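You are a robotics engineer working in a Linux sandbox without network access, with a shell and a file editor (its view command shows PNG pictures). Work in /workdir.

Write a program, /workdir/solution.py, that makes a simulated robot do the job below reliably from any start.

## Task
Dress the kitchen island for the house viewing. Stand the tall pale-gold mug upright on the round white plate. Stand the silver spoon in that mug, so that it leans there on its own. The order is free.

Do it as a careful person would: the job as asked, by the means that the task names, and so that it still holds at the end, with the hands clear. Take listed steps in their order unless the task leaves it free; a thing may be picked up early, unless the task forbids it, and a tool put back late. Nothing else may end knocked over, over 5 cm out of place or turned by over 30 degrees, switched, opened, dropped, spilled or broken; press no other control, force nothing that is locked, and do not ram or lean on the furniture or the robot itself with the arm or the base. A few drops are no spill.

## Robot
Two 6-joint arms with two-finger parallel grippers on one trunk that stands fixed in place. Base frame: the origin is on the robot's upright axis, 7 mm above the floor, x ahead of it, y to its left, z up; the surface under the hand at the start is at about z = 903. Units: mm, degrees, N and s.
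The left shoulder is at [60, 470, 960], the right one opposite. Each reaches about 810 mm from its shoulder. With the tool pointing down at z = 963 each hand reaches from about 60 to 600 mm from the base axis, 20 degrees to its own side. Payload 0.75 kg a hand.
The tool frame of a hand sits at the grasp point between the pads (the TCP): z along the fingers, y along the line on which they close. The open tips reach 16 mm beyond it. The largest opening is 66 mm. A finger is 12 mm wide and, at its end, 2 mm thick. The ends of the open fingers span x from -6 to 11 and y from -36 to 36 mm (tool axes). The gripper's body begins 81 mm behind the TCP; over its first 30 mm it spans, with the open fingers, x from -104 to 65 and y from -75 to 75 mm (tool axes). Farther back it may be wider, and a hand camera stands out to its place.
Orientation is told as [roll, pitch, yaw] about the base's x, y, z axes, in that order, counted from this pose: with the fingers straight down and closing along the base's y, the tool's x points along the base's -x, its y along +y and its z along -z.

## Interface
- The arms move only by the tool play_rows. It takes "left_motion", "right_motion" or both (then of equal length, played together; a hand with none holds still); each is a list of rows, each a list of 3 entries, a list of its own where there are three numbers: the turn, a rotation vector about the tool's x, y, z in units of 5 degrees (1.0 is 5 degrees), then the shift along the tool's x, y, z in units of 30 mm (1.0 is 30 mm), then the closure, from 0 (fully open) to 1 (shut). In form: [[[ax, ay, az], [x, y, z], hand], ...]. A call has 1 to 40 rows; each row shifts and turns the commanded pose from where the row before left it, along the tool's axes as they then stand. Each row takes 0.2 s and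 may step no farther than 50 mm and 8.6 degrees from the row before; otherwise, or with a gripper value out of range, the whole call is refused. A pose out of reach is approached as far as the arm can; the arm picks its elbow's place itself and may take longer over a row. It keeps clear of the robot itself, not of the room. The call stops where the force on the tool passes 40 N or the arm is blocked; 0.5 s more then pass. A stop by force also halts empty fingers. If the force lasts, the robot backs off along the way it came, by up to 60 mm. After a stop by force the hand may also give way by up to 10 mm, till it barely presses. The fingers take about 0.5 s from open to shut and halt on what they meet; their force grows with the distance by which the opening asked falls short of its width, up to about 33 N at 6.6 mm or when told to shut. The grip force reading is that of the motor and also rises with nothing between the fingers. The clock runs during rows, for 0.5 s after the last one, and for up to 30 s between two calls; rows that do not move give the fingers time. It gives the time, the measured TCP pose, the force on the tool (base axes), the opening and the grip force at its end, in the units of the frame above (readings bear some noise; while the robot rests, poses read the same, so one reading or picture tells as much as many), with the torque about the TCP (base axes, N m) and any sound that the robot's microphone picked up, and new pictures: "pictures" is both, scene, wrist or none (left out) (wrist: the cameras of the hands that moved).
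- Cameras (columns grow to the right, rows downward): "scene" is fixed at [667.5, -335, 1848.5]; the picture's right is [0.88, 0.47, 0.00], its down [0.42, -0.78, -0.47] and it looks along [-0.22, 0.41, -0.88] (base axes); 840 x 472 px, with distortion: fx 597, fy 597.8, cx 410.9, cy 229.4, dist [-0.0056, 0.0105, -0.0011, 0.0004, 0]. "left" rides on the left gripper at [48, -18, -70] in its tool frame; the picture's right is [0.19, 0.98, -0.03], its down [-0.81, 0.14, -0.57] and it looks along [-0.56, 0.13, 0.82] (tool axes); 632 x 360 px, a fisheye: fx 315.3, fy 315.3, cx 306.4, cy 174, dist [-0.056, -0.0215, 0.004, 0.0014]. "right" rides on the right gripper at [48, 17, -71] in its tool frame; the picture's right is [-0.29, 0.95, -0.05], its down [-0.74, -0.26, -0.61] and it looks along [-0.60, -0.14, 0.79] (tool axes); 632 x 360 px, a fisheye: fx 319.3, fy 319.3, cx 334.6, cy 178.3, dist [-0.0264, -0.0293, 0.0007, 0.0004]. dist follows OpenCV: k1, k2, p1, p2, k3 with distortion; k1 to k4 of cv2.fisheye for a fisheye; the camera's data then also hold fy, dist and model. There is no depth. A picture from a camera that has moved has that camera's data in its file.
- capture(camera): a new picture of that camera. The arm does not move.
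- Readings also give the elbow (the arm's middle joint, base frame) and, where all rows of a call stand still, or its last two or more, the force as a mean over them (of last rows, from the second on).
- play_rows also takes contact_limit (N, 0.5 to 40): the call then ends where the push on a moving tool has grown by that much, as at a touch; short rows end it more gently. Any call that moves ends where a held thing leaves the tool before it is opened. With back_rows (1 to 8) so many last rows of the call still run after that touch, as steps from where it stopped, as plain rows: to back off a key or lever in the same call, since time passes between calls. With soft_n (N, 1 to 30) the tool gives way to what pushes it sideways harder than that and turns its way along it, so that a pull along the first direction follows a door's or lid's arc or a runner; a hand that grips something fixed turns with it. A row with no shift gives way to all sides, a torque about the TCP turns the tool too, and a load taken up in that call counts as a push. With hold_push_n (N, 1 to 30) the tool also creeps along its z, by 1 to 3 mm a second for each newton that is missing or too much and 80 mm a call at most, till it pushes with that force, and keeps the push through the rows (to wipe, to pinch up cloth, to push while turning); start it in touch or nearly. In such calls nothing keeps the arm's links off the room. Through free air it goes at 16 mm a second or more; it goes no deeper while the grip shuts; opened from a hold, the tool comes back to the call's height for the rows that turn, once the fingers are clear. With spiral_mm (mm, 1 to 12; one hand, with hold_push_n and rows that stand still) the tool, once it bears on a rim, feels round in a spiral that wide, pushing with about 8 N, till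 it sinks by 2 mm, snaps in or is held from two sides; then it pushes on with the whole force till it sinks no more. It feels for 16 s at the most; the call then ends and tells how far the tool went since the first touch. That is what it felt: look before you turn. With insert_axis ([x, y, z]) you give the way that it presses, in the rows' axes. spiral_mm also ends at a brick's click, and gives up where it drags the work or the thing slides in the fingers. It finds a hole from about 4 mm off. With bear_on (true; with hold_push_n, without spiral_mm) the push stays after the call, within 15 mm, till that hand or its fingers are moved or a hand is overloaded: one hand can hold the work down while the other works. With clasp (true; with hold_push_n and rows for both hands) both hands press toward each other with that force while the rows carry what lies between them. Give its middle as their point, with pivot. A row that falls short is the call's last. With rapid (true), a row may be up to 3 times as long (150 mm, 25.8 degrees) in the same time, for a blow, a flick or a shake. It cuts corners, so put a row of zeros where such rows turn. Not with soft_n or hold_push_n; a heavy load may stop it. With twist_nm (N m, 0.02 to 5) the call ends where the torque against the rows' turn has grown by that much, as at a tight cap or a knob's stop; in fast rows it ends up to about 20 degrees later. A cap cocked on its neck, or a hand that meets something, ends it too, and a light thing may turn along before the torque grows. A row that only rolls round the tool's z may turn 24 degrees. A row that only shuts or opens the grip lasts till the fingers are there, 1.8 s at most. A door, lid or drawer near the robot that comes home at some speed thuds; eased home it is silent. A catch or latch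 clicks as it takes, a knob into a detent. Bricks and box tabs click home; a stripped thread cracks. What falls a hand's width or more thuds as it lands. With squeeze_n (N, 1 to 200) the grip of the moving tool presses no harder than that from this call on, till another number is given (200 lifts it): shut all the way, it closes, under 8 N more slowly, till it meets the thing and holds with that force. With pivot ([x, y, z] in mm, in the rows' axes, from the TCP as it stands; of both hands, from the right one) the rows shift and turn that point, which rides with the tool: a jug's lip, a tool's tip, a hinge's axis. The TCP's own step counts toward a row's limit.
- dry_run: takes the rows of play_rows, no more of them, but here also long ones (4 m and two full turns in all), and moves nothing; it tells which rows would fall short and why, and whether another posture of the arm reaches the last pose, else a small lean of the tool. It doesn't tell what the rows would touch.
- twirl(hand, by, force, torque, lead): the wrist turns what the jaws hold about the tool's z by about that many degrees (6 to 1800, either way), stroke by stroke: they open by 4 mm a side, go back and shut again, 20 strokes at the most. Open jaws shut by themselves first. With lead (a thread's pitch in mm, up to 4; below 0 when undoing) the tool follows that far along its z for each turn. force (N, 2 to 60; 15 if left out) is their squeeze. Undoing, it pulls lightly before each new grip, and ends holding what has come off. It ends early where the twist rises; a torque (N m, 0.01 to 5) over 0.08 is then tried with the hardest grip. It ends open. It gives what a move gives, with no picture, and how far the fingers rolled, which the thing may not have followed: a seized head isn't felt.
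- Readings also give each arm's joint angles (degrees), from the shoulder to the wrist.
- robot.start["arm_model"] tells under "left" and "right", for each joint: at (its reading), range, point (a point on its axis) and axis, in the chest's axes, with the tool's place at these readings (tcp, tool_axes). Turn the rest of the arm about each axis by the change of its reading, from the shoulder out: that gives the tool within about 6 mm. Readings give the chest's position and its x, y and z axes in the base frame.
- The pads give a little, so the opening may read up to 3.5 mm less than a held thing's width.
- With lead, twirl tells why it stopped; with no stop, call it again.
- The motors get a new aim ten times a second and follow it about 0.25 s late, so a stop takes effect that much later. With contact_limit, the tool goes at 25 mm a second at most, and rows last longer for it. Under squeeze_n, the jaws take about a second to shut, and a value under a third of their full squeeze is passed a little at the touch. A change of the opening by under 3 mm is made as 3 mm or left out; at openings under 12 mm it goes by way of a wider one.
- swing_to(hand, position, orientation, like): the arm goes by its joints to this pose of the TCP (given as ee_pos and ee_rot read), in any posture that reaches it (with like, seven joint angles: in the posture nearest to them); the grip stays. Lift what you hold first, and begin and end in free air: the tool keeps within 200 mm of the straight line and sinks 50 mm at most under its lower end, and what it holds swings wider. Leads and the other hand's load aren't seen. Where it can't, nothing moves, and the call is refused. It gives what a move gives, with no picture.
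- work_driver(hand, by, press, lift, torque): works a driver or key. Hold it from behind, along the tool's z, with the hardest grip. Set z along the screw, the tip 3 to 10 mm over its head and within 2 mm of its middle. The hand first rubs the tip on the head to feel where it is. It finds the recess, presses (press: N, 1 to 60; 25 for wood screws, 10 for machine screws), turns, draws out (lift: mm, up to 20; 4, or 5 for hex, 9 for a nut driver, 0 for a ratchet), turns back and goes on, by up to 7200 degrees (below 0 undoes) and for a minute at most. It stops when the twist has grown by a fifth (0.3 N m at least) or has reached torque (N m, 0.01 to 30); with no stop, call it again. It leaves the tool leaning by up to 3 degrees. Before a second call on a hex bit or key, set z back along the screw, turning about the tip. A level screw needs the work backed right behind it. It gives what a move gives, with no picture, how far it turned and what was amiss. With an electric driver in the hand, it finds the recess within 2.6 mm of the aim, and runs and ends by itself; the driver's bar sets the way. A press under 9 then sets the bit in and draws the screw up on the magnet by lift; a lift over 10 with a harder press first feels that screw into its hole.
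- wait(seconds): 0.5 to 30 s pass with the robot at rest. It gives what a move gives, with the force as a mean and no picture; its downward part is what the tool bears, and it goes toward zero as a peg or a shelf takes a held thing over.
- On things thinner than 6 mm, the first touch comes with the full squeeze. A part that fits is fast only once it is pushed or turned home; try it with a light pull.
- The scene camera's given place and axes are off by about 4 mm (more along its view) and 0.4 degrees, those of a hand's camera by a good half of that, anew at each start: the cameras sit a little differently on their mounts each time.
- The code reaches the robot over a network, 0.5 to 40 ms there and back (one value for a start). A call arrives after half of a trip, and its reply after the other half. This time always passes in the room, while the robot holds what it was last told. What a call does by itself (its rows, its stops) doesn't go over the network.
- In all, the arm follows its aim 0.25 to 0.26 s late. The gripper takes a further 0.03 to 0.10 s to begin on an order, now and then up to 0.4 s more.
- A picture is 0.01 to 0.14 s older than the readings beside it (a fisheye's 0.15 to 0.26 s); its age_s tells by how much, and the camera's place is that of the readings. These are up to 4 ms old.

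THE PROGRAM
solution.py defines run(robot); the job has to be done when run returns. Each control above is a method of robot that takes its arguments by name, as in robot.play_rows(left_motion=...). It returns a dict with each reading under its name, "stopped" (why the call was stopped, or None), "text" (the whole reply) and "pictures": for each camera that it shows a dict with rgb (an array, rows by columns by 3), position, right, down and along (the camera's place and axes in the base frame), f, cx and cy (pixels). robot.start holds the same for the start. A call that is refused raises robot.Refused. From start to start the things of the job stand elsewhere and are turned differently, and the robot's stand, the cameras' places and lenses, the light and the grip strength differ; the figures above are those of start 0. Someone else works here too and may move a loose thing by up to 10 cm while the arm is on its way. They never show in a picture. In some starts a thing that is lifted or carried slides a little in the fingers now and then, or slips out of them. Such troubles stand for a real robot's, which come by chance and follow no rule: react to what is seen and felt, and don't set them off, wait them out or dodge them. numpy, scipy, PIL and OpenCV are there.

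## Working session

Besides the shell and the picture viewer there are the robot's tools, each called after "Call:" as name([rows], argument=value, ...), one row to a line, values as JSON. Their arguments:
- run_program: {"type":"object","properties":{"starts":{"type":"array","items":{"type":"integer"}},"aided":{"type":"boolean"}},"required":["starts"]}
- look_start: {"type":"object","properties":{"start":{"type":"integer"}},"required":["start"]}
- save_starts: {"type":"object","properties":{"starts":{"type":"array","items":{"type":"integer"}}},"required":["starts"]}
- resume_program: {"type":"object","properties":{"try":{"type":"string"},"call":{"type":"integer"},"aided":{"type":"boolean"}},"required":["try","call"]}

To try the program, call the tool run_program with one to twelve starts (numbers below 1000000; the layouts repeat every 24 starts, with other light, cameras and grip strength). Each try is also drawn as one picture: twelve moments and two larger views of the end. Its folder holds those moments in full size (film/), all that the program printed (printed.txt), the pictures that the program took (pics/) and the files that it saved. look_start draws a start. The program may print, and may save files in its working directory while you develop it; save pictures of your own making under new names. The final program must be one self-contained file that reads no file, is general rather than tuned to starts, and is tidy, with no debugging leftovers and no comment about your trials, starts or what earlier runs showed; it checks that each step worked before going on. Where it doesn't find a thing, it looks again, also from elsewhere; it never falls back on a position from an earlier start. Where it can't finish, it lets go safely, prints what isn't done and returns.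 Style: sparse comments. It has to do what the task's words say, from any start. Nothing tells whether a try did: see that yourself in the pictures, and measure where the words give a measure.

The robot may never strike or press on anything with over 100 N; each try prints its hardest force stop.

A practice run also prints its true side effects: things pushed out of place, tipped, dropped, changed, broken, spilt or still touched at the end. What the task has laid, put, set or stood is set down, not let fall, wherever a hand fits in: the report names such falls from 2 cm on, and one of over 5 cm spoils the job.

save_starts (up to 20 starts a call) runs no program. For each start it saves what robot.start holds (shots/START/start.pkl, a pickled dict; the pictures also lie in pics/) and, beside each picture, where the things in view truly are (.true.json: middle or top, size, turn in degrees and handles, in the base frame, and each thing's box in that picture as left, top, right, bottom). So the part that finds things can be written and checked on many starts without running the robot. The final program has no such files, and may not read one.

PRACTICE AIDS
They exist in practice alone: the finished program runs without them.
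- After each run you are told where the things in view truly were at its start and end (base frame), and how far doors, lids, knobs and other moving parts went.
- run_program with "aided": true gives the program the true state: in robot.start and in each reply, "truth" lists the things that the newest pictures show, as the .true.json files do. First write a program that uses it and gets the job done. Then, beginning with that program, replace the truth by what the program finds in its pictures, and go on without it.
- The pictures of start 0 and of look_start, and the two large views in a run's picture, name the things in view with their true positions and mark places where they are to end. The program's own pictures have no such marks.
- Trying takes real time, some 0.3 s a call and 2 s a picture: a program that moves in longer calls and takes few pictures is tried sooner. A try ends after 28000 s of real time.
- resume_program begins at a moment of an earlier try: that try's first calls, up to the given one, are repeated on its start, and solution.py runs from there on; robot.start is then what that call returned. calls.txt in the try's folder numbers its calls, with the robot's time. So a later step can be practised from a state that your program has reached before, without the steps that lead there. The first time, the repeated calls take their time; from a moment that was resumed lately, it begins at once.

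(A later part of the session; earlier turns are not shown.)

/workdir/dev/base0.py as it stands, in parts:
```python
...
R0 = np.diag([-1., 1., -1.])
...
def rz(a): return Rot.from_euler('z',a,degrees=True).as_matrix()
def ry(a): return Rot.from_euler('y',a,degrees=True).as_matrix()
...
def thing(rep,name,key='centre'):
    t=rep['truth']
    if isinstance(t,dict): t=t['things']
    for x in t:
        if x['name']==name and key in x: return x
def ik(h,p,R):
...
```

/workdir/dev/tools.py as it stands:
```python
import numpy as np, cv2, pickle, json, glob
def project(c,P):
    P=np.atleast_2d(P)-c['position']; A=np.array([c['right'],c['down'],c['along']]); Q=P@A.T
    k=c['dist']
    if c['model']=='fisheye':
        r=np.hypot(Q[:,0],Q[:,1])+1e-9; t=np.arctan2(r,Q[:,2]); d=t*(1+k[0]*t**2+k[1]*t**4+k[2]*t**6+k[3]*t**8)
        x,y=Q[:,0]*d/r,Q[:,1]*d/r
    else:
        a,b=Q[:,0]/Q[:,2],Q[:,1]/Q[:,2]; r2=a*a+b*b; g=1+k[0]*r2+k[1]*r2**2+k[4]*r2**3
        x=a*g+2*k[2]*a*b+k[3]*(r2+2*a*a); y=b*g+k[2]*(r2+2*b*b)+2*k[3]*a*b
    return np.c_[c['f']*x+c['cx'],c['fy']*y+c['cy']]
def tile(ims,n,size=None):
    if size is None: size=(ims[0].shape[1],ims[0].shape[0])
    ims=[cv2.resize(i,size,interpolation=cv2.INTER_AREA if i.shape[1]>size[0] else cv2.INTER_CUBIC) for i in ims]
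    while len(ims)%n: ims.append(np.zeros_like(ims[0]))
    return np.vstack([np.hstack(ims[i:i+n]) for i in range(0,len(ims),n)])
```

Call:
run_program(starts=[2,18,21], aided=true)

```text
start 2: the program ran to its end; ended at 187 s after 112 calls; force stops 0; side effects: none; picture: runs/011_start2/film.png
truly, at the start (base frame, mm): latte mug middle [550.0, -1.0, 980.0], turned 90.0 degrees; side plate top [709.0, -213.0, 914.0], turned 72.0 degrees; spoon middle [552.0, -387.0, 916.0], turned 90.0 degrees; gold mug top [550.0, -17.0, 914.0], turned 90.0 degrees; side plate middle [709.0, -213.0, 918.0], turned 72.0 degrees
truly, at the end (base frame, mm): latte mug middle [550.0, -1.0, 980.0], turned 90.0 degrees; side plate top [709.0, -213.0, 914.0], turned 72.0 degrees; spoon middle [552.0, -387.0, 916.0], turned 90.0 degrees; gold mug top [550.0, -17.0, 914.0], turned 90.0 degrees; side plate middle [709.0, -213.0, 918.0], turned 72.0 degrees

start 18: the program ran to its end; ended at 190 s after 112 calls; force stops 0; side effects: none; picture: runs/011_start18/film.png
truly, at the start (base frame, mm): latte mug middle [528.0, 58.0, 975.0], turned 86.0 degrees; side plate top [678.0, -226.0, 911.0], turned -61.0 degrees; spoon middle [502.0, -327.0, 913.0], turned 86.0 degrees; gold mug top [526.0, 42.0, 911.0], turned 86.0 degrees
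truly, at the end (base frame, mm): latte mug middle [528.0, 58.0, 975.0], turned 86.0 degrees; side plate top [678.0, -226.0, 911.0], turned -61.0 degrees; spoon middle [502.0, -327.0, 913.0], turned 86.0 degrees; gold mug top [526.0, 42.0, 911.0], turned 86.0 degrees; side plate middle [678.0, -226.0, 915.0], turned -61.0 degrees

start 21: the program ran to its end; ended at 190 s after 112 calls; force stops 0; side effects: none; picture: runs/011_start21/film.png
truly, at the start (base frame, mm): latte mug middle [480.0, 66.0, 978.0], turned 92.0 degrees; side plate top [662.0, -141.0, 910.0], turned -171.0 degrees; spoon middle [494.0, -320.0, 913.0], turned 92.0 degrees; side plate middle [662.0, -141.0, 914.0], turned -171.0 degrees
truly, at the end (base frame, mm): latte mug middle [480.0, 66.0, 978.0], turned 92.0 degrees; side plate top [662.0, -141.0, 910.0], turned -171.0 degrees; spoon middle [494.0, -320.0, 913.0], turned 92.0 degrees; gold mug top [480.0, 50.0, 911.0], turned 92.0 degrees
```

```bash
cd /workdir; python3 -c "
import numpy as np, cv2
W=330
im=np.full((3*260,4*W,3),255,np.uint8)
cols=[(255,0,0),(0,160,0),(0,0,255)]
for k,n in enumerate((2,18,21)):
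    D=np.load(f'runs/011_start{n}/lag.npy'); print(D[:,-1].sum(), np.abs(D[:,26:32]-D[:,14:20]).mean(0))
    D=D[(D[:,1]>0)&(D[:,-1]==0)]
    for d in D:
        m=np.array([-d[0],1,1,-d[0],1,-d[0]])
        q0,c0,q,c=d[2:8]*m,d[8:14]*m,d[14:20]*m,d[20:26]*m
        for j in range(6):
            ox=(j%2*2+(d[0]<0))*W; oy=j//2*260
            cv2.circle(im,(int(ox+W/2+np.clip(q[j]-q0[j],-10,10)*15),int(oy+160-np.clip(q[j]-c[j],-2.4,3.8)*40)),2,cols[k],-1)
            for v in range(-2,4): cv2.line(im,(ox+10,oy+160-v*40),(ox+(W-10 if v==0 else 30),oy+160-v*40),(0,0,0))
            cv2.putText(im,f'J{j+1}'+'RL'[int(d[0]>0)],(ox+40,oy+20),0,.5,(0,0,0))
cv2.imwrite('pics/a.png',im)
"
```

```text
0.0 [0.02905499 0.13203213 0.14847378 0.11023702 0.05981332 0.11746736]
0.0 [0.02859838 0.13050975 0.13624864 0.09516108 0.06390411 0.10641105]
0.0 [0.02994595 0.12543996 0.13879719 0.10188344 0.05426677 0.10973885]
```

View /workdir/pics/a.png

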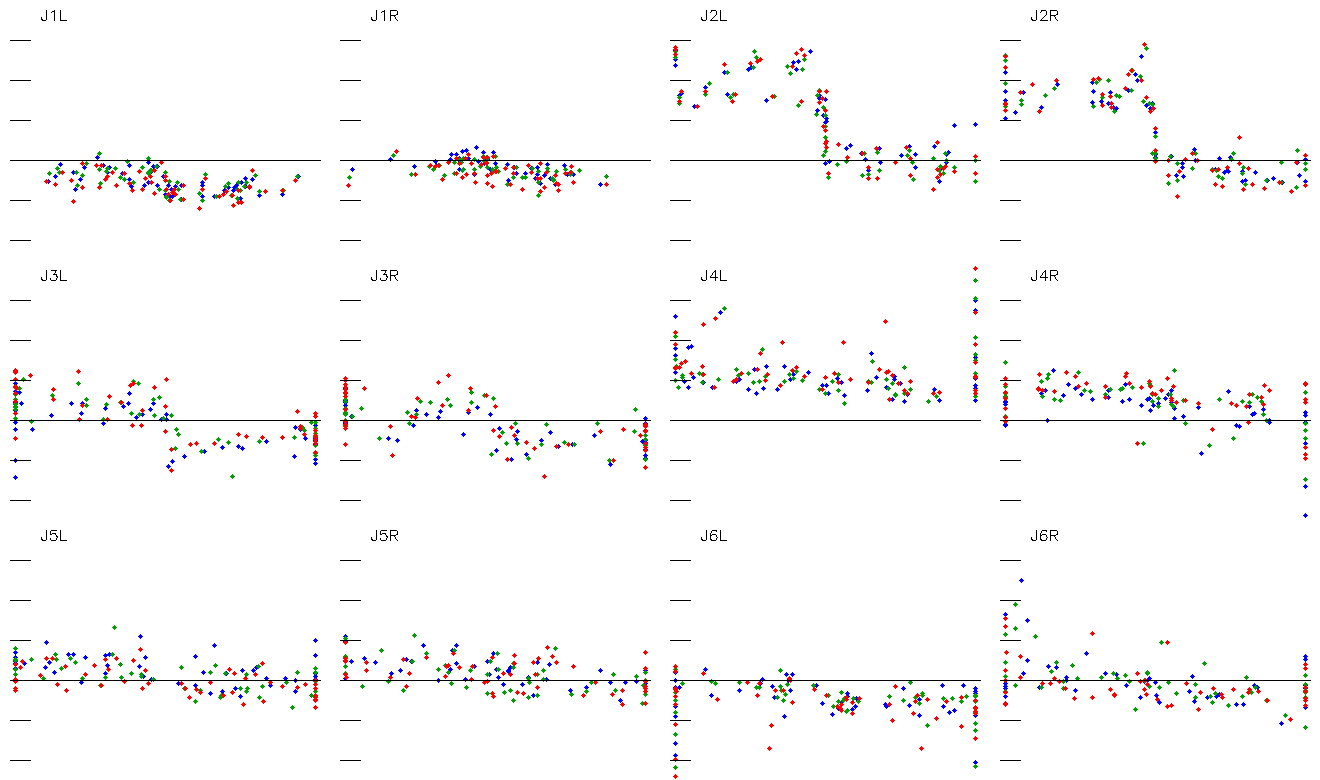

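```bash
cd /workdir && cat > dev/lagfit.py <<'EOF'
import sys;sys.path.insert(0,'dev')
from base0 import *
from scipy.optimize import least_squares
np.set_printoptions(precision=2)
def fk(h,q):
    q=q*([-1,1,1,-1,1,-1] if h=='left' else 1)
    S=np.array([60,470 if h=='left' else -470,960.]); A=rz(q[0])
    F=A@ry(q[1]+q[2]); R=F@rz(q[3])@ry(q[4])@rz(q[5])
    return S+305.94*(A@ry(q[1]+11.31))[:,2]+300*F[:,2]+200*R[:,2],R
rows=[]
for n in (2,18,21):
    st=pickle.load(open(f'shots/{n}/start.pkl','rb'))
    D=np.load(f'runs/011_start{n}/lag.npy')
    for d in D[D[:,1]>0]:
        h='left' if d[0]>0 else 'right'; m=np.array([-d[0],1,1,-d[0],1,-d[0]])
        p0=np.array(st[h+'_ee_pos']); E=Rot.from_euler('xyz',st[h+'_ee_rot'],degrees=True).as_matrix()
        p,R=fk(h,d[20:26]); rows.append((h,m,p0,E,p,R,d[2:8]*m,d[14:20]*m,d[26:32]*m))
for back,dz in ((0,0),(100,4),(200,0),(200,4),(200,8),(100,8)):
    X=[];Y=[]
    for h,m,p0,E,p,R,q0,q,qi in rows:
        pc=p0-back*(E@R0)[:,2]+back*R0[:,2]+[0,0,dz]
        c=ik(h,pc+E.T@(p-p0),E.T@R)*m
        pm,Rm=fk(h,q*m); w=pm-200*Rm[:,2]; r=np.hypot(w[0]-60,abs(w[1])-470)
        X.append(np.r_[q-q0,r/500]);Y.append(qi-c)
    X=np.array(X);Y=np.array(Y); print(back,dz)
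    for j in range(6):
        out=[]
        for s in (-1,1):
            k=(X[:,j]*s>.5)&(X[:,j]*s<12); A=np.c_[np.ones(k.sum()),X[k,6]-1]; co=np.linalg.lstsq(A,Y[k,j],rcond=None)[0]; out+=[co,(Y[k,j]-A@co).std().round(2)]
        if j in (1,2) or (back,dz)==(200,4): print('  J',j+1,*out)
EOF
python3 dev/lagfit.py
```

```text
0 0
  J 2 [2.83 1.61] 0.54 [ 0.41 -0.7 ] 0.65
  J 3 [-0.45  3.54] 0.96 [-1.85  0.24] 1.03
100 4
  J 2 [2.54 2.34] 0.45 [-0.12 -0.42] 0.51
  J 3 [0.97 3.09] 0.84 [-0.55 -0.09] 0.93
200 0
  J 2 [2.13 1.29] 0.36 [-0.45 -1.5 ] 0.41
  J 3 [0.7  4.46] 0.71 [-0.67  1.88] 0.82
200 4
  J 1 [-0.22  0.15] 0.22 [-0.48  0.19] 0.2
  J 2 [2.18 2.17] 0.37 [-0.57 -0.86] 0.41
  J 3 [1.56 3.57] 0.73 [0.06 0.74] 0.82
  J 4 [0.41 1.7 ] 0.77 [0.29 2.58] 0.69
  J 5 [ 0.59 -1.76] 0.93 [-0.01 -2.57] 0.92
  J 6 [-0.4  -1.22] 0.58 [-0.75 -0.99] 0.59
200 8
  J 2 [2.22 3.05] 0.39 [-0.71 -0.25] 0.45
  J 3 [2.45 2.69] 0.77 [ 0.8 -0.4] 0.84
100 8
  J 2 [2.59 3.23] 0.48 [-0.25  0.22] 0.53
  J 3 [1.85 2.2 ] 0.89 [ 0.19 -1.25] 0.95
```

```bash
cd /workdir && sed -i 's/for back,dz in .*/for back,dz in ((200,4),):/; s/c=ik(h,pc+E.T@(p-p0),E.T@R)\*m/c=ik(h,p,R)*m/' dev/lagfit.py && python3 dev/lagfit.py
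```

```text
200 4
  J 1 [-0.02  1.33] 0.21 [-0.34  1.15] 0.22
  J 2 [2.51 3.54] 0.26 [-0.08  1.64] 0.23
  J 3 [ 0.18 -1.73] 0.29 [-0.57 -0.89] 0.29
  J 4 [1.27 1.32] 0.42 [ 0.22 -1.61] 0.49
  J 5 [0.37 0.34] 0.29 [0.1  1.02] 0.29
  J 6 [0.26 1.6 ] 0.43 [-0.44  0.18] 0.34
```

Call:
save_starts(starts=[40,41,42,43,44,45,46,47,48,49,50,51,52,53,54,55,56,57,58,59])

```text
shots/40: start.pkl, pics/000_scene.true.json, pics/000_right.true.json, pics/000_left.true.json
shots/41: start.pkl, pics/000_scene.true.json, pics/000_right.true.json, pics/000_left.true.json
shots/42: start.pkl, pics/000_scene.true.json, pics/000_right.true.json, pics/000_left.true.json
shots/43: start.pkl, pics/000_scene.true.json, pics/000_right.true.json, pics/000_left.true.json
shots/44: start.pkl, pics/000_scene.true.json, pics/000_right.true.json, pics/000_left.true.json
shots/45: start.pkl, pics/000_scene.true.json, pics/000_right.true.json, pics/000_left.true.json
shots/46: start.pkl, pics/000_scene.true.json, pics/000_right.true.json, pics/000_left.true.json
shots/47: start.pkl, pics/000_scene.true.json, pics/000_right.true.json, pics/000_left.true.json
shots/48: start.pkl, pics/000_scene.true.json, pics/000_right.true.json, pics/000_left.true.json
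shots/49: start.pkl, pics/000_scene.true.json, pics/000_right.true.json, pics/000_left.true.json
shots/50: start.pkl, pics/000_scene.true.json, pics/000_right.true.json, pics/000_left.true.json
shots/51: start.pkl, pics/000_scene.true.json, pics/000_right.true.json, pics/000_left.true.json
shots/52: start.pkl, pics/000_scene.true.json, pics/000_right.true.json, pics/000_left.true.json
shots/53: start.pkl, pics/000_scene.true.json, pics/000_right.true.json, pics/000_left.true.json
shots/54: start.pkl, pics/000_scene.true.json, pics/000_right.true.json, pics/000_left.true.json
shots/55: start.pkl, pics/000_scene.true.json, pics/000_right.true.json, pics/000_left.true.json
shots/56: start.pkl, pics/000_scene.true.json, pics/000_right.true.json, pics/000_left.true.json
shots/57: start.pkl, pics/000_scene.true.json, pics/000_right.true.json, pics/000_left.true.json
shots/58: start.pkl, pics/000_scene.true.json, pics/000_right.true.json, pics/000_left.true.json
shots/59: start.pkl, pics/000_scene.true.json, pics/000_right.true.json, pics/000_left.true.json
```

Call:
save_starts(starts=[60,61,62,63,64,65,66,67,68,69,70,71,72,73,74,75,76,77,78,79])

```text
shots/60: start.pkl, pics/000_scene.true.json, pics/000_right.true.json, pics/000_left.true.json
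shots/61: start.pkl, pics/000_scene.true.json, pics/000_right.true.json, pics/000_left.true.json
shots/62: start.pkl, pics/000_scene.true.json, pics/000_right.true.json, pics/000_left.true.json
shots/63: start.pkl, pics/000_scene.true.json, pics/000_right.true.json, pics/000_left.true.json
shots/64: start.pkl, pics/000_scene.true.json, pics/000_right.true.json, pics/000_left.true.json
shots/65: start.pkl, pics/000_scene.true.json, pics/000_right.true.json, pics/000_left.true.json
shots/66: start.pkl, pics/000_scene.true.json, pics/000_right.true.json, pics/000_left.true.json
shots/67: start.pkl, pics/000_scene.true.json, pics/000_right.true.json, pics/000_left.true.json
shots/68: start.pkl, pics/000_scene.true.json, pics/000_right.true.json, pics/000_left.true.json
shots/69: start.pkl, pics/000_scene.true.json, pics/000_right.true.json, pics/000_left.true.json
shots/70: start.pkl, pics/000_scene.true.json, pics/000_right.true.json, pics/000_left.true.json
shots/71: start.pkl, pics/000_scene.true.json, pics/000_right.true.json, pics/000_left.true.json
shots/72: start.pkl, pics/000_scene.true.json, pics/000_right.true.json, pics/000_left.true.json
shots/73: start.pkl, pics/000_scene.true.json, pics/000_right.true.json, pics/000_left.true.json
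shots/74: start.pkl, pics/000_scene.true.json, pics/000_right.true.json, pics/000_left.true.json
shots/75: start.pkl, pics/000_scene.true.json, pics/000_right.true.json, pics/000_left.true.json
shots/76: start.pkl, pics/000_scene.true.json, pics/000_right.true.json, pics/000_left.true.json
shots/77: start.pkl, pics/000_scene.true.json, pics/000_right.true.json, pics/000_left.true.json
shots/78: start.pkl, pics/000_scene.true.json, pics/000_right.true.json, pics/000_left.true.json
shots/79: start.pkl, pics/000_scene.true.json, pics/000_right.true.json, pics/000_left.true.json
```

```bash
cd /workdir && cat > dev/a_geom.py <<'EOF'
"""Stand the mug on the plate and the spoon in the mug. Units: mm and degrees."""
import cv2
import numpy as np
from scipy.spatial.transform import Rotation

HANDS = ("left", "right")
SIDE = {"left": 1, "right": -1}
UP = np.array([0.0, 0.0, 1.0])
TOOL_DOWN = np.diag([-1.0, 1.0, -1.0])
UPPER_ARM, FOREARM, HAND, CRANK = 305.94, 300.0, 200.0, 11.31
FULL_OPENING = 66.0


class Setback(Exception):
    """A step did not work; the scene has to be looked at afresh."""


# ---------------------------------------------------------------- geometry

def unit(v):
    v = np.asarray(v, float)
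    return v / (np.linalg.norm(v, axis=-1, keepdims=True) + 1e-12)


def wrap(a):
    return (a + 180.0) % 360.0 - 180.0


def heading(a):
    a = np.radians(a)
    return np.stack([np.cos(a), np.sin(a), 0 * a], -1)


def bearing(v):
    return np.degrees(np.arctan2(v[1], v[0]))


def rot_z(a):
    c, s = np.cos(np.radians(a)), np.sin(np.radians(a))
    return np.array([[c, -s, 0], [s, c, 0], [0, 0, 1]])


def rot_y(a):
    c, s = np.cos(np.radians(a)), np.sin(np.radians(a))
    return np.array([[c, 0, s], [0, 1, 0], [-s, 0, c]])


def rot(v):
    return cv2.Rodrigues(np.radians(np.asarray(v, float)))[0]


def rotvec(R):
    return Rotation.from_matrix(R).as_rotvec(degrees=True)


def aim(azimuth, pitch):
    """Tool axes with the fingers pointing along azimuth, pitch below level."""
    return rot_z(azimuth) @ rot_y(90 + pitch)


def shoulder(hand):
    return np.array([60.0, 470.0 * SIDE[hand], 960.0])


def elbow(hand, q):
    return shoulder(hand) + UPPER_ARM * (rot_z(q[0]) @ rot_y(q[1] + CRANK))[:, 2]


def forward(hand, q):
    F = rot_z(q[0]) @ rot_y(q[1] + q[2])
    R = F @ rot_z(q[3]) @ rot_y(q[4]) @ rot_z(q[5])
    return elbow(hand, q) + FOREARM * F[:, 2] + HAND * R[:, 2], R


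def inverse(hand, p, R):
    """Joint angles, signed as the right arm's; a pose too far off gives a straight arm."""
    w = p - HAND * R[:, 2] - shoulder(hand)
    d = np.linalg.norm(w)
    lift, bend = np.degrees(np.arccos(np.clip(
        [(UPPER_ARM ** 2 + d * d - FOREARM ** 2) / (2 * UPPER_ARM * d),
         (d * d - UPPER_ARM ** 2 - FOREARM ** 2) / (2 * UPPER_ARM * FOREARM)], -1, 1)))
    q = [bearing(w), np.degrees(np.arccos(w[2] / d)) - lift - CRANK, bend + CRANK]
    W = (rot_z(q[0]) @ rot_y(q[1] + q[2])).T @ R
    return np.array(q + [bearing(W[:, 2]), np.degrees(np.arccos(np.clip(W[2, 2], -1, 1))),
                         bearing([-W[2, 0], W[2, 1]])])


def box(xs, ys, zs, n=3):
    axes = [np.linspace(lo, hi, n) for lo, hi in (xs, ys, zs)]
    return np.stack(np.meshgrid(*axes), -1).reshape(-1, 3)


def finger_hulls(opening):
    sections = [box((-3, 9), (-1, 3), (16, 18)), box((-9, 17), (0, 15), (-12, -10)),
                box((-15, 27), (0, 27), (-36, -34)), box((-20, 34), (0, 40), (-62, -48))]
    points = np.vstack(sections) + [0, opening / 2, 0]
    return [points, points * [1, -1, 1]]


HAND_HULLS = [box((-35, 35), (-75, 75), (-111, -62), 4), box((30, 65), (-35, 35), (-111, -62)),
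              box((-135, -35), (-35, 35), (-150, -75), 4), box((-40, 40), (-40, 40), (-235, -111), 4)]


def arm_hulls(hand, p, R, opening):
    """Point clouds whose convex hulls cover the fingers, the hand and the two long links."""
    hulls = [p + h @ R.T for h in finger_hulls(opening) + HAND_HULLS]
    joints = [p - HAND * R[:, 2], elbow(hand, inverse(hand, p, R)), shoulder(hand)]
    girth = box((-30, 30), (-30, 30), (-30, 30), 2)
    return hulls + [(np.linspace(a, b, 7)[:, None] + girth).reshape(-1, 3)
                    for a, b in zip(joints, joints[1:])]


EOF
cat > dev/b_vision.py <<'EOF'
# ------------------------------------------------- shapes, at nominal size

MUG_HEIGHT, MUG_RIM, MUG_FOOT, MUG_FLOOR = 154.0, 43.0, 30.3, 7.0
MUG_HANDLE = np.array([(41, 44.5), (47, 47), (55, 52), (65, 62), (72, 76), (75.5, 92), (73.5, 106),
                       (66, 118), (55, 123.5), (47, 121.5)])
PLATE_RADIUS, PLATE_HEIGHT, PLATE_FLOOR = 100.0, 19.0, 6.5
# Along the spoon from the middle of its bowl: station, half width, height when lying.
SPOON_TIP, SPOON_END = 35.0, -165.0
SPOON_STEM = np.array([(-161, 6.8, 2.5), (-140, 6.6, 3.5), (-92, 4.8, 9), (-48, 3, 14)])

# Places in the vector of estimates. Things: x, y, yaw, size in percent; hands: shift and turn.
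TABLE, MUG, PLATE, SPOON, LIFT, LEAN = 0, 1, 5, 9, 13, slice(14, 16)
ERROR = {"left": slice(16, 22), "right": slice(22, 28)}
YAW, SIZE = 2, 3


def frame_of(x, thing):
    """Origin, axes and scale of a thing."""
    origin, R = np.array([x[thing], x[thing + 1], x[TABLE]]), rot_z(x[thing + YAW])
    if thing == MUG:
        origin, R = origin + x[LIFT] * UP, rot([*x[LEAN], 0]) @ R
    return origin, R, x[thing + SIZE] / 100


def to_world(x, thing, local):
    origin, R, scale = frame_of(x, thing)
    return origin + scale * np.asarray(local, float) @ R.T


def to_local(x, thing, points):
    origin, R, scale = frame_of(x, thing)
    return (points - origin) @ R / scale


def mug_radius(z):
    return MUG_FOOT + (MUG_RIM - MUG_FOOT) * z / MUG_HEIGHT


def behind_mug(points, eye):
    """Which points (mug's frame) its body hides from the eye."""
    rays = points[:, None] + unit(eye - points)[:, None] * np.arange(0, 400, 6.0)[:, None]
    z = rays[..., 2]
    inside = np.hypot(rays[..., 0], rays[..., 1]) < mug_radius(z) + 3
    return (inside & (z > 0) & (z < MUG_HEIGHT + 3)).any(1)


def arc(radius, z, angles):
    return heading(angles) * radius + z * UP, heading(angles + 90)


def body_outline(eye):
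    facing = bearing(eye)
    half = np.degrees(np.arccos(min(1.0, mug_radius(eye[2]) / np.hypot(*eye[:2]))))
    if eye[2] > MUG_HEIGHT:
        parts = [arc(MUG_RIM, MUG_HEIGHT - 1, facing + np.linspace(half + 5, 355 - half, 26)),
                 arc(MUG_RIM - 4, MUG_HEIGHT, facing + np.linspace(-70, 70, 14))]
    else:
        parts = [arc(MUG_RIM - 0.5, MUG_HEIGHT, facing + np.linspace(-half, half, 20) * 0.85)]
    if half > 15:
        parts.append(arc(MUG_FOOT - 1, 1, facing + np.linspace(-half, half, 12) * 0.8))
        z = np.linspace(8, MUG_HEIGHT - 8, 16 if half > 45 else 6)[:, None]
        for out in heading(facing + np.array([-half, half])):
            line = out * mug_radius(z) + z * UP
            parts.append((line, unit(np.gradient(line, axis=0))))
    return [np.vstack(column) for column in zip(*parts)]


def handle_outline(eye):
    knots = np.arange(len(MUG_HANDLE))
    r, z = (np.interp(np.arange(0, knots[-1] + 0.1, 0.5), knots, c) for c in MUG_HANDLE.T)
    spine = np.c_[r, 0 * r, z]
    along = unit(np.gradient(spine, axis=0))
    section = np.array([4.2, 7.2, 4.2])
    rise = section * unit(section * np.cross(along, eye - spine))
    points, along = np.vstack([spine + rise, spine - rise]), np.vstack([along, along])
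    shown = ~behind_mug(points, eye)
    return points[shown], along[shown]


def spoon_outline():
    a = np.radians(np.linspace(-155, 155, 26))
    lines = [np.c_[SPOON_TIP * np.cos(a), 21 * np.sin(a) * (1 - 0.08 * np.cos(a)), 14 + 3 * np.cos(a)]]
    s = np.linspace(SPOON_STEM[0, 0], SPOON_STEM[-1, 0], 18)
    width, z = (np.interp(s, SPOON_STEM[:, 0], c) for c in SPOON_STEM.T[1:])
    lines += [np.c_[s, width, z], np.c_[s, -width, z],
              np.linspace([SPOON_END, -3.5, 2], [SPOON_END, 3.5, 2], 5)]
    return np.vstack(lines), np.vstack([unit(np.gradient(line, axis=0)) for line in lines])


def outline(x, thing, eye, handle=True):
    """Points and tangents, in the thing's frame, of the edges that show from the eye."""
    eye_at_mug = to_local(x, MUG, eye)
    if thing == MUG:
        parts = [body_outline(eye_at_mug)] + ([handle_outline(eye_at_mug)] if handle else [])
        return [np.vstack(column) for column in zip(*parts)]
    if thing == PLATE:
        points, along = arc(PLATE_RADIUS, PLATE_HEIGHT, np.arange(0, 360, 6.0))
    else:
        points, along = spoon_outline()
    shown = ~behind_mug(to_local(x, MUG, to_world(x, thing, points)), eye_at_mug)
    return points[shown], along[shown]


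# ---------------------------------------------------------------- pictures

def sample(image, uv):
    uv = np.asarray(uv, np.float32)
    flat = uv.reshape(-1, uv.shape[-2], 2)
    out = cv2.remap(image, flat[..., 0], flat[..., 1], cv2.INTER_LINEAR)
    return out.reshape(uv.shape[:-1] + image.shape[2:])


def edge_tensor(lab):
    """Per pixel: the colour gradient's power, and its direction as a doubled angle."""
    gx, gy = (cv2.Sobel(lab, cv2.CV_32F, *d, scale=1 / 8) for d in ((1, 0), (0, 1)))
    return np.dstack([(gx * gx + gy * gy).sum(2), (gx * gx - gy * gy).sum(2), 2 * (gx * gy).sum(2)])


def doubled(normal):
    nx, ny = normal[..., 0], normal[..., 1]
    return np.stack([nx * nx - ny * ny, 2 * nx * ny], -1)


class View:
    """One picture with its camera, its edges, and the parts of it that the robot leaves free."""

    def __init__(self, name, picture, arms, x):
        self.name, self.lens = name, picture
        self.position = np.array(picture["position"], float)
        self.axes = np.array([picture[k] for k in ("right", "down", "along")], float)
        self.pivot = arms[name][0] if name in arms else None
        lab = cv2.cvtColor(np.float32(picture["rgb"]) / 255, cv2.COLOR_RGB2Lab)
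        self.lab = cv2.GaussianBlur(lab * np.float32([1, 1.4, 1.4]), (0, 0), 0.8)
        self.free = np.zeros(lab.shape[:2], np.float32)
        self.free[3:-3, 3:-3] = 1
        if name in arms:
            v, u = np.indices(lab.shape[:2])
            self.free[np.hypot(u - picture["cx"], v - picture["cy"]) > 0.92 * picture["f"]] = 0
        for hand, (p, R, opening) in arms.items():
            error = x[ERROR[hand]]
            hulls = arm_hulls(hand, p + error[:3], rot(error[3:]) @ R, opening)
            for hull in hulls[:2] if hand == name else hulls:
                self.cover(self.free, x, hull)
        self.tensor = edge_tensor(self.lab)
        self.grain = float(np.clip(4 * np.median(self.tensor[..., 0]), 0.35, 3.0))
        field = self.tensor[..., 1:] * (self.free / (self.tensor[..., 0] + self.grain))[..., None]
        self.field = cv2.GaussianBlur(field, (0, 0), 1.2 if self.pivot is None else 2.0)

    def cover(self, mask, x, hull):
        eye, axes = self.camera(x)
        hull = hull[unit(hull - eye) @ axes[2] > (0.5 if self.pivot is None else 0.05)]
        if len(hull) > 2:
            cv2.fillConvexPoly(mask, cv2.convexHull(np.int32(self.project(x, hull).round())), 0)

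    def camera(self, x):
        if self.pivot is None:
            return self.position, self.axes
        error = x[ERROR[self.name]]
        E = rot(error[3:])
        return self.pivot + error[:3] + E @ (self.position - self.pivot), self.axes @ E.T

    def project(self, x, points):
        eye, axes = self.camera(x)
        a, b, depth = np.moveaxis((points - eye) @ axes.T, -1, 0)
        k = self.lens["dist"]
        if self.lens["model"] == "fisheye":
            r = np.hypot(a, b) + 1e-9
            t = np.arctan2(r, depth)
            s = np.minimum(t, 1.2) ** 2
            gain = t * (1 + s * (k[0] + s * (k[1] + s * (k[2] + s * k[3])))) / r
            u, v = a * gain, b * gain
        else:
            a, b = a / np.maximum(depth, 1), b / np.maximum(depth, 1)
            s = np.minimum(a * a + b * b, 1.0)
            gain = 1 + s * (k[0] + s * (k[1] + s * k[4]))
            u = a * gain + 2 * k[2] * a * b + k[3] * (s + 2 * a * a)
            v = b * gain + 2 * k[3] * a * b + k[2] * (s + 2 * b * b)
        return np.stack([self.lens["f"] * u + self.lens["cx"], self.lens["fy"] * v + self.lens["cy"]], -1)

    def trace(self, x, thing, handle=True):
        """A thing's outline: its own points, their pixels and the normals there."""
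        local, along = outline(x, thing, self.camera(x)[0], handle)
        uv = self.project(x, to_world(x, thing, local))
        tangent = unit(self.project(x, to_world(x, thing, local + along)) - uv)
        return local, uv, tangent[:, ::-1] * [-1, 1]

    def nearest_edges(self, uv, normal, reach, darker_outside=False):
        """Along each normal: the offset of the likeliest edge, and how well it fits (0 to 1)."""
        steps = np.arange(-2.5 * reach - 1, 2.5 * reach + 1.1, 0.25)
        where = uv[:, None] + steps[:, None] * normal[:, None]
        tensor = sample(self.tensor, where)
        across = (tensor[..., 1:] * doubled(normal)[:, None]).sum(2)
        power = cv2.GaussianBlur(tensor[..., 0] + across, (7, 1), 1.5)
        crest = (power >= np.roll(power, 1, 1)) & (power > np.roll(power, -1, 1))
        crest[:, [0, -1]] = False
        if darker_outside:
            crest &= np.gradient(sample(self.lab, where)[..., 0], axis=1) < 0
        fit = np.maximum(across, 0) / (tensor[..., 0] + self.grain) * crest * sample(self.free, where)
        fit *= np.exp(-0.5 * (steps / reach) ** 2)
        best = (fit * np.maximum(power, 0) ** 0.15).argmax(1)
        return steps[best], fit[np.arange(len(uv)), best]

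    def candidates(self, x, thing, count=4):
        """Likely places of a thing, from the picture laid flat at the height of its rim."""
        z = x[TABLE] + {MUG: MUG_HEIGHT * x[MUG + SIZE] / 100, PLATE: PLATE_HEIGHT, SPOON: 12}[thing]
        grid = np.stack(np.meshgrid(np.arange(200, 1000, 2.0), np.arange(-850, 1000, 2.0), [z]), -1)[:, :, 0]
        uv, free = self.project(x, grid), self.free.copy()
        if thing == SPOON:
            ring = heading(np.arange(0, 360, 20.0))
            self.cover(free, x, to_world(x, MUG, np.vstack([ring * 38, ring * 50 + MUG_HEIGHT * UP])))
        tensor = edge_tensor(sample(self.lab, uv))
        tensor *= (sample(free, uv) / (tensor[..., 0] + 2 * self.grain))[..., None]
        offsets = np.dstack(np.meshgrid(*[np.arange(-126, 127, 2.0)] * 2))
        r = np.linalg.norm(offsets, axis=2)
        if thing == SPOON:
            bowl, around = r < 20, (r > 42) & (r < 62)
            score = cv2.filter2D(tensor[..., 0], -1, bowl / bowl.sum() - around / around.sum())
        else:
            score = 0
            for radius in np.arange(34, 50, 3) if thing == MUG else np.arange(84, 122, 3):
                ring = np.exp(-0.5 * ((r - radius) / 1.5) ** 2)
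                kernel = doubled(unit(offsets)) * (ring / ring.sum())[..., None]
                score = np.maximum(score, sum(cv2.filter2D(tensor[..., i + 1], -1, kernel[..., i])
                                              for i in (0, 1)))
        places = []
        for _ in range(count):
            row, column = np.unravel_index(score.argmax(), score.shape)
            places.append(grid[row, column, :2])
            cv2.circle(score, (int(column), int(row)), 15, -1, -1)
        return places


class Belief:
    """Estimates of the things and of the hands' pose errors, with their covariance."""

    HAND_SPREAD = np.array([8, 8, 8, 3, 3, 3.0])

    def __init__(self, x=None, cov=None):
        if x is None:
            x = np.r_[908, [-2000, 0, 0, 97], [-2000, 0, 0, 100], [-2000, 0, 0, 94], np.zeros(15)]
            cov = np.diag(np.r_[8, [1, 1, 1, 6], [1, 1, 1, 8], [1, 1, 1, 6], 0.1, 0.2, 0.2,
                                self.HAND_SPREAD, self.HAND_SPREAD] ** 2)
        self.x, self.cov, self.score = x.astype(float), cov.copy(), 0.0

    def copy(self):
        return Belief(self.x, self.cov)

    def reset(self, index, values, spreads):
        index = np.arange(index, index + len(values))
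        self.x[index] = values
        self.cov[index, :] = self.cov[:, index] = 0
        self.cov[index, index] = np.square(spreads)
        return self

    def loosen(self, index, spreads):
        index = np.arange(index, index + len(spreads))
        self.cov[index, index] += np.square(spreads)
        return self

    def spread(self, index):
        return np.sqrt(self.cov[index, index])

    def jacobian(self, view, thing, local, x):
        active = [TABLE, *range(thing, thing + 4)]
        active += range(LIFT, LEAN.stop) if thing == MUG else []
        active += range(len(x))[ERROR[view.name]] if view.name in ERROR else []
        uv = view.project(x, to_world(x, thing, local))
        J = np.zeros(uv.shape + x.shape)
        for i in active:
            y = x.copy()
            y[i] += 0.05
            J[..., i] = (view.project(y, to_world(y, thing, local)) - uv) / 0.05
        return J

    def refined(self, view, thing, x, handle=True):
        """The belief after snapping the outline, from x on, to the picture's edges."""
        prior, result = np.linalg.inv(self.cov), self.copy()
        blur = 1.0 if view.pivot is None else 1.5
        for reach in blur * np.array([4, 3, 2.5, 2, 1.5, 1.5, 1.2]):
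            local, uv, normal = view.trace(x, thing, handle)
            if len(uv) < 15:
                return self.copy()
            offset, fit = view.nearest_edges(uv, normal, reach, thing == PLATE)
            J = np.einsum("nk,nki->ni", normal, self.jacobian(view, thing, local, x))
            weighted = J.T * fit / (1.8 * blur) ** 2
            result.cov = np.linalg.inv(prior + weighted @ J)
            x = x + result.cov @ (weighted @ offset - prior @ (x - self.x))
        surprise = (x - self.x) @ prior @ (x - self.x)
        shown = max(sample(view.free, uv).sum(), 0.45 * len(uv), 25)
        result.x, result.score = x, fit.sum() / shown - 0.004 * surprise
        return result

    def matched(self, view, thing, handle=True, shapes=40):
        """The best belief from a search of the picture as wide as the present doubt."""
        local, uv, _ = view.trace(self.x, thing, handle)
        if len(uv) < 15 or sample(view.free, uv).sum() < 8:
            return self.copy()
        middle = np.average(local, 0, sample(view.free, uv) + 1e-3)[None]
        if self.spread(thing + YAW) > 30:
            middle[0, :2] = 0
        J = self.jacobian(view, thing, middle, self.x)[0]
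        doubt = J @ self.cov @ J.T + np.eye(2)
        gain = self.cov @ J.T @ np.linalg.inv(doubt)
        pitch = 2.0 if view.pivot is None else 3.0
        spans = np.minimum(np.ceil(3.3 * np.sqrt(np.diag(doubt)) / pitch), 35)
        shifts = pitch * np.stack(np.meshgrid(*[np.arange(-n, n + 1) for n in spans]), -1).reshape(-1, 2)
        penalty = 0.006 * ((shifts @ np.linalg.inv(doubt)) * shifts).sum(1)
        draws = np.random.default_rng(0).standard_normal((shapes, len(self.x)))
        draws = draws @ np.linalg.cholesky(self.cov - gain @ J @ self.cov + 1e-6 * np.eye(len(self.x))).T
        draws[0] = 0
        if self.spread(thing + YAW) > 30:
            draws[:, thing + YAW] = np.linspace(-180, 180, shapes, endpoint=False)
        found = []
        for x in self.x + draws:
            _, uv, normal = view.trace(x, thing, handle)
            if len(uv) >= 15:
                field = sample(view.field, np.float32(uv) + np.float32(shifts[:, None]))
                score = field.reshape(len(shifts), -1) @ np.float32(doubled(normal).ravel()) / len(uv) - penalty
                found.append((score.max(), x + gain @ shifts[score.argmax()]))
        found.sort(key=lambda item: -item[0])
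        return best_of(self.refined(view, thing, x, handle) for _, x in found[:6])

    def discovered(self, view, thing):
        """The best belief from a search of the whole picture, wherever the thing was before."""
        tries = []
        for place in view.candidates(self.x, thing):
            guess = self.copy().reset(thing, [*place, 0], [7, 7, 1 if thing == PLATE else 200])
            tries.append(guess.matched(view, thing, False, 120 if thing == SPOON else 10))
        best = best_of(tries)
        return best.with_handle(view) if thing == MUG else best

    def with_handle(self, view):
        """Turn the mug's handle to where the picture shows it, else to where it would be hidden."""
        yaws, evidence = np.arange(0, 360, 4.0), []
        for yaw in yaws:
            x = self.x.copy()
            x[MUG + YAW] = yaw
            body = len(view.trace(x, MUG, False)[0])
            _, uv, normal = view.trace(x, MUG)
            fit = view.nearest_edges(uv, normal, 1.5 if view.pivot is None else 2.5)[1]
            evidence.append((fit - 0.35 * sample(view.free, uv))[body:].sum())
        odds = np.exp(1.5 * (np.array(evidence) - max(evidence)))
        yaw = bearing(odds @ heading(yaws))
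        spread = np.sqrt(np.average(wrap(yaws - yaw) ** 2, weights=odds))
        result = self.copy().reset(MUG + YAW, [yaw], [spread + 5])
        if max(evidence) > 4:
            result = result.refined(view, MUG, result.x)
        result.score = self.score
        return result


def best_of(beliefs):
    return max(beliefs, key=lambda belief: belief.score)


EOF
cat > dev/vt.py <<'EOF'
import sys,pickle,json,time
sys.path.insert(0,'/workdir/dev')
exec(open('/workdir/dev/a_geom.py').read()+open('/workdir/dev/b_vision.py').read())
from tools import tile
np.set_printoptions(precision=1,suppress=True,linewidth=200)
def arms_of(r): return {h:(np.array(r[h+'_ee_pos']),Rotation.from_euler('xyz',r[h+'_ee_rot'],degrees=True).as_matrix()@TOOL_DOWN,r[h+'_width']) for h in HANDS}
def draw(v,x,things,S=1):
    im=v.lens['rgb'][:,:,::-1].copy()
    e=cv2.morphologyEx(v.free,cv2.MORPH_GRADIENT,np.ones((2,2)))>0; im[e]=(255,120,0)
    im=cv2.resize(im,None,fx=S,fy=S,interpolation=cv2.INTER_CUBIC)
    for t in things:
        for u in v.trace(x,t)[1]: cv2.circle(im,tuple(int(a) for a in np.clip((u+.5)*S,-9999,9999)),1,(0,0,255),-1)
    return im
def truth(T):
    g=lambda n:[t for t in T if t['name']==n][0]
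    m,p,s=g('latte mug'),g('side plate'),g('spoon')
    ax=np.array(m['centre'])-heading(m['yaw'])*(m['size'][0]-m['size'][1])/2
    sp=np.array(s['centre'])+heading(s['yaw'])*s['size'][0]*65/200
    return np.r_[m['foot_top_z'][0],ax[:2],m['yaw'],m['size'][2]/1.54,p.get('top',p.get('centre'))[:2],0,p['size'][0]*(100.3/118 if 'top' in p else .496),sp[:2],s['yaw'],s['size'][0]/2]
EOF
cat > dev/t1.py <<'EOF'
from vt import *
cv2.setNumThreads(1)
def one(s):
    st=pickle.load(open(f'shots/{s}/start.pkl','rb')); t=truth(json.load(open(f'shots/{s}/pics/000_scene.true.json'))['things'])
    t0=time.time(); b=Belief(); b.reset(0,[t[0]],[1]); v=View('scene',st['pictures']['scene'],arms_of(st),b.x); sc=[]
    for th in (MUG,PLATE,SPOON):
        b=b.discovered(v,th); sc.append(b.score)
    e=b.x[:13]-t; e[[3,11]]=wrap(e[[3,11]])
    cv2.imwrite(f'/tmp/v{s}.png',draw(v,b.x,(MUG,PLATE,SPOON)))
    return np.r_[s,np.array(sc)*100,e[1:],b.spread(3),time.time()-t0]
if __name__=='__main__':
    from multiprocessing import Pool
    R=np.array(Pool(2).map(one,range(int(sys.argv[1]),int(sys.argv[2]))))
    med=np.median(R,0); mad=1.48*np.median(abs(R-med),0)
    print('med',med);print('mad',mad);print('min',R.min(0));print('max',R.max(0))
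    for r in R:
        if r[1:4].min()<55 or abs(r[[4,5,8,9,12,13]]).max()>22 or abs(r[6])>2.5*r[16]+3 or abs(r[[7,11,15]]).max()>4 or abs(r[14])>4: print(r)
EOF
OMP_NUM_THREADS=1 python3 dev/t1.py 0 80
```

```text
med [39.5 84.2 97.2 60.5 -0.8  0.6  1.4  0.5 -1.1 -0.3 -0.   0.5  1.1  4.  -0.4  0.   1.4  1.5]
mad [29.6  5.4  0.9  6.   5.2  4.6  2.8  1.   5.2  4.7  0.   0.6  4.8  4.9  1.1  3.8  1.   0.1]
min [   0.    65.7   92.5   34.7  -13.3   -8.8  -46.6   -9.7  -13.1  -11.4   -0.    -1.   -15.1  -12.7 -117.6  -13.3    0.5    1.3]
max [  79.    92.9   98.7   79.8   10.2   10.8  171.8    2.8    8.6    8.4    0.     1.8  245.2 1019.4    4.6    8.6   83.5    1.7]
[ 3.  88.  98.2 62.2  1.7 -3.9  2.3  0.1  0.3 -3.9  0.   0.4 13.6  4.8 -2.5 -6.2  0.9  1.4]
[ 5.  83.6 98.3 54.4 -4.3 -2.4 -7.5 -2.8 -5.2 -1.2  0.   0.3 -3.8  5.  -0.3  1.3 26.9  1.3]
[  7.   78.7  96.9  52.8  -2.8  10.8 -31.5  -0.3  -3.2   8.4  -0.    0.9  -4.6  10.7   0.9  -3.6  27.    1.3]
[ 8.  85.1 97.7 50.8 -5.1 -3.8  1.8 -0.1 -6.7 -2.  -0.   0.1 -1.3 11.3 -1.4  6.2 27.3  1.4]
[11.  71.4 97.3 68.  -2.5 -1.4 -3.5 -2.2 -2.  -3.7 -0.   0.5 -2.1  4.8  0.3  5.2  0.9  1.4]
[ 12.   82.6  97.5  73.9  -9.5  -3.2  -0.    2.6 -10.2  -3.8  -0.   -0.1 -10.2   5.    0.5   5.    0.7   1.4]
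[13.  80.5 96.4 52.5 -4.1  6.1  3.6 -2.2 -5.5  3.5 -0.  -0.   1.4 16.9 -2.2  4.9  0.8  1.5]
[15.  78.3 96.  52.   4.3  0.2  0.9  0.1  3.3  0.6 -0.  -0.3  3.   3.8  3.5 -3.5  0.9  1.4]
[16.  85.4 96.6 57.6  5.6  5.2  1.4  1.3  5.6  3.4  0.   0.4  5.6  5.5  0.3 -7.3  0.8  1.4]
[ 19.   85.3  95.4  69.1  -1.5  -0.3 -19.    0.7  -4.3  -2.5  -0.    0.5  -3.7   2.2  -0.3  -5.1  21.2   1.4]
[ 22.   80.1  97.8  34.7   1.5   7.3  51.6  -2.4  -0.6   5.4  -0.    0.5 107.3 135.8 -48.8  -4.6  29.9   1.5]
[23.  89.  98.2 55.2 -4.9  1.6  2.4 -0.1 -3.6  2.2 -0.  -0.6 -2.6  3.4  4.6  0.1  0.9  1.5]
[ 26.   87.8  97.2  53.3 -13.1   0.2   1.6   1.2 -13.1   0.1  -0.    0.3  -6.9  10.5  -1.6  -2.4   0.9   1.6]
[28.  81.  96.2 56.7  3.7  5.6  1.   0.1  3.1  4.6 -0.   0.1 10.6 16.4 -2.7  4.8  0.7  1.6]
[30.  82.6 98.3 56.9  4.6  5.7  2.9  1.2  4.3  3.1  0.   0.5 14.9  6.1 -3.6 -5.8  1.4  1.5]
[31.  65.7 97.8 61.4 -9.4 -0.3  0.2 -9.7 -9.6 -0.3 -0.   0.8 -8.6  6.8 -2.2  2.   0.9  1.5]
[32.  81.2 96.1 54.2 -0.8 -0.2  1.8 -0.2 -3.4 -0.5 -0.   0.2 -2.1  6.  -0.7  1.7  1.3  1.5]
[ 33.   76.2  94.2  63.8  -3.4   7.  171.8  -2.5  -6.3   5.8  -0.   -0.5  -5.8  10.2  -0.2  -3.3  42.7   1.6]
[ 39.   82.9  97.5  52.4   1.2  -6.5   1.4   0.2   0.7  -6.9  -0.    0.1   5.3 -12.7  -1.7  -4.6   0.9   1.5]
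[40.  92.5 97.8 65.2  3.5 -1.5  0.4  0.5  2.4 -1.5  0.  -0.7  3.   2.1 -0.2 -7.7  0.7  1.5]
[43.  92.3 98.1 63.1 -5.5  3.5 -0.5  1.  -7.   3.6 -0.   0.3 -6.9  7.3 -1.4 -8.1  0.7  1.5]
[46.  92.9 96.5 56.   2.9  0.8  0.7  0.8  2.  -0.4 -0.   0.3  2.2 13.7 -0.1  6.9  0.7  1.5]
[ 47.   80.2  97.7  59.5 -13.3  -2.2   1.6   1.  -12.8  -3.5  -0.    1.2 -15.1  -4.    4.3  -3.3   0.9   1.5]
[49.  87.9 96.4 58.5 -3.8  5.9 -0.3  2.  -3.4  5.6  0.   0.2 -0.2 12.  -0.8  5.6  0.8  1.5]
[ 55.   88.2  97.6  60.9  -0.1   5.6 -18.3   0.2   1.6   6.8  -0.    0.5   2.9   8.3   1.3  -5.6  21.9   1.4]
[59.  76.9 96.9 54.4  3.4  0.5 -8.8 -0.1  3.4  0.9 -0.   0.   4.3  1.1 -0.8 -2.2 29.1  1.4]
[60.  91.5 97.1 53.4  3.4 -0.1  1.2  1.8  5.1 -1.6 -0.   0.5  5.5  4.   1.3  2.6  0.8  1.5]
[61.  84.  96.9 58.   4.7  2.7  3.6 -2.   3.9  1.9 -0.  -0.3 11.3 15.7 -1.9  5.6  0.8  1.5]
[64.  82.5 97.1 67.3  9.8 10.   0.1  0.7  8.3  6.7  0.   1.1  7.7  9.6 -0.8 -7.2 26.4  1.4]
[65.  85.5 98.7 65.9  6.6 -2.1  0.3 -2.5  7.6 -5.3  0.   0.7  9.1  4.1 -0.5  4.5  0.7  1.5]
[  69.    81.9   98.4   57.7   -2.4   -5.4   46.1   -2.    -2.5   -6.    -0.     0.8  245.2 1019.4 -117.6   -0.7   29.6    1.4]
[70.  84.9 97.1 52.1 -0.2 -1.1  2.4 -0.  -2.6 -2.4 -0.   0.4  2.3 12.5 -2.   8.6  0.7  1.6]
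[71.  88.4 97.9 57.5 -1.  -8.6  9.8 -0.2 -0.7 -9.  -0.  -1.   1.6 -3.6 -0.9  4.8 23.3  1.5]
[ 72.   87.9  97.   65.8  -4.4  -4.2   1.9   0.7  -2.   -5.    0.    1.2  11.2   0.7  -4.2 -13.3   0.8   1.5]
[73.  80.3 98.  60.9 -8.6 -2.6 -0.5  1.2 -8.4 -3.4  0.   0.3 -4.6  4.  -1.4  4.4  0.8  1.5]
[74.  81.4 97.4 45.8 -0.3  2.9 35.8 -0.1 -1.4  2.8 -0.  -0.   7.8  0.1 -4.  -1.7 34.   1.4]
[ 76.   76.9  98.3  65.8   5.3  -8.8  -1.6  -2.6   5.6 -11.4  -0.    1.    3.3   0.4   0.3   7.1   0.8   1.4]
[78.  89.4 95.1 56.  -0.8 -5.6  0.1  2.  -1.7 -9.3  0.   0.9 -1.2  0.2 -0.5  4.9  0.8  1.4]
```

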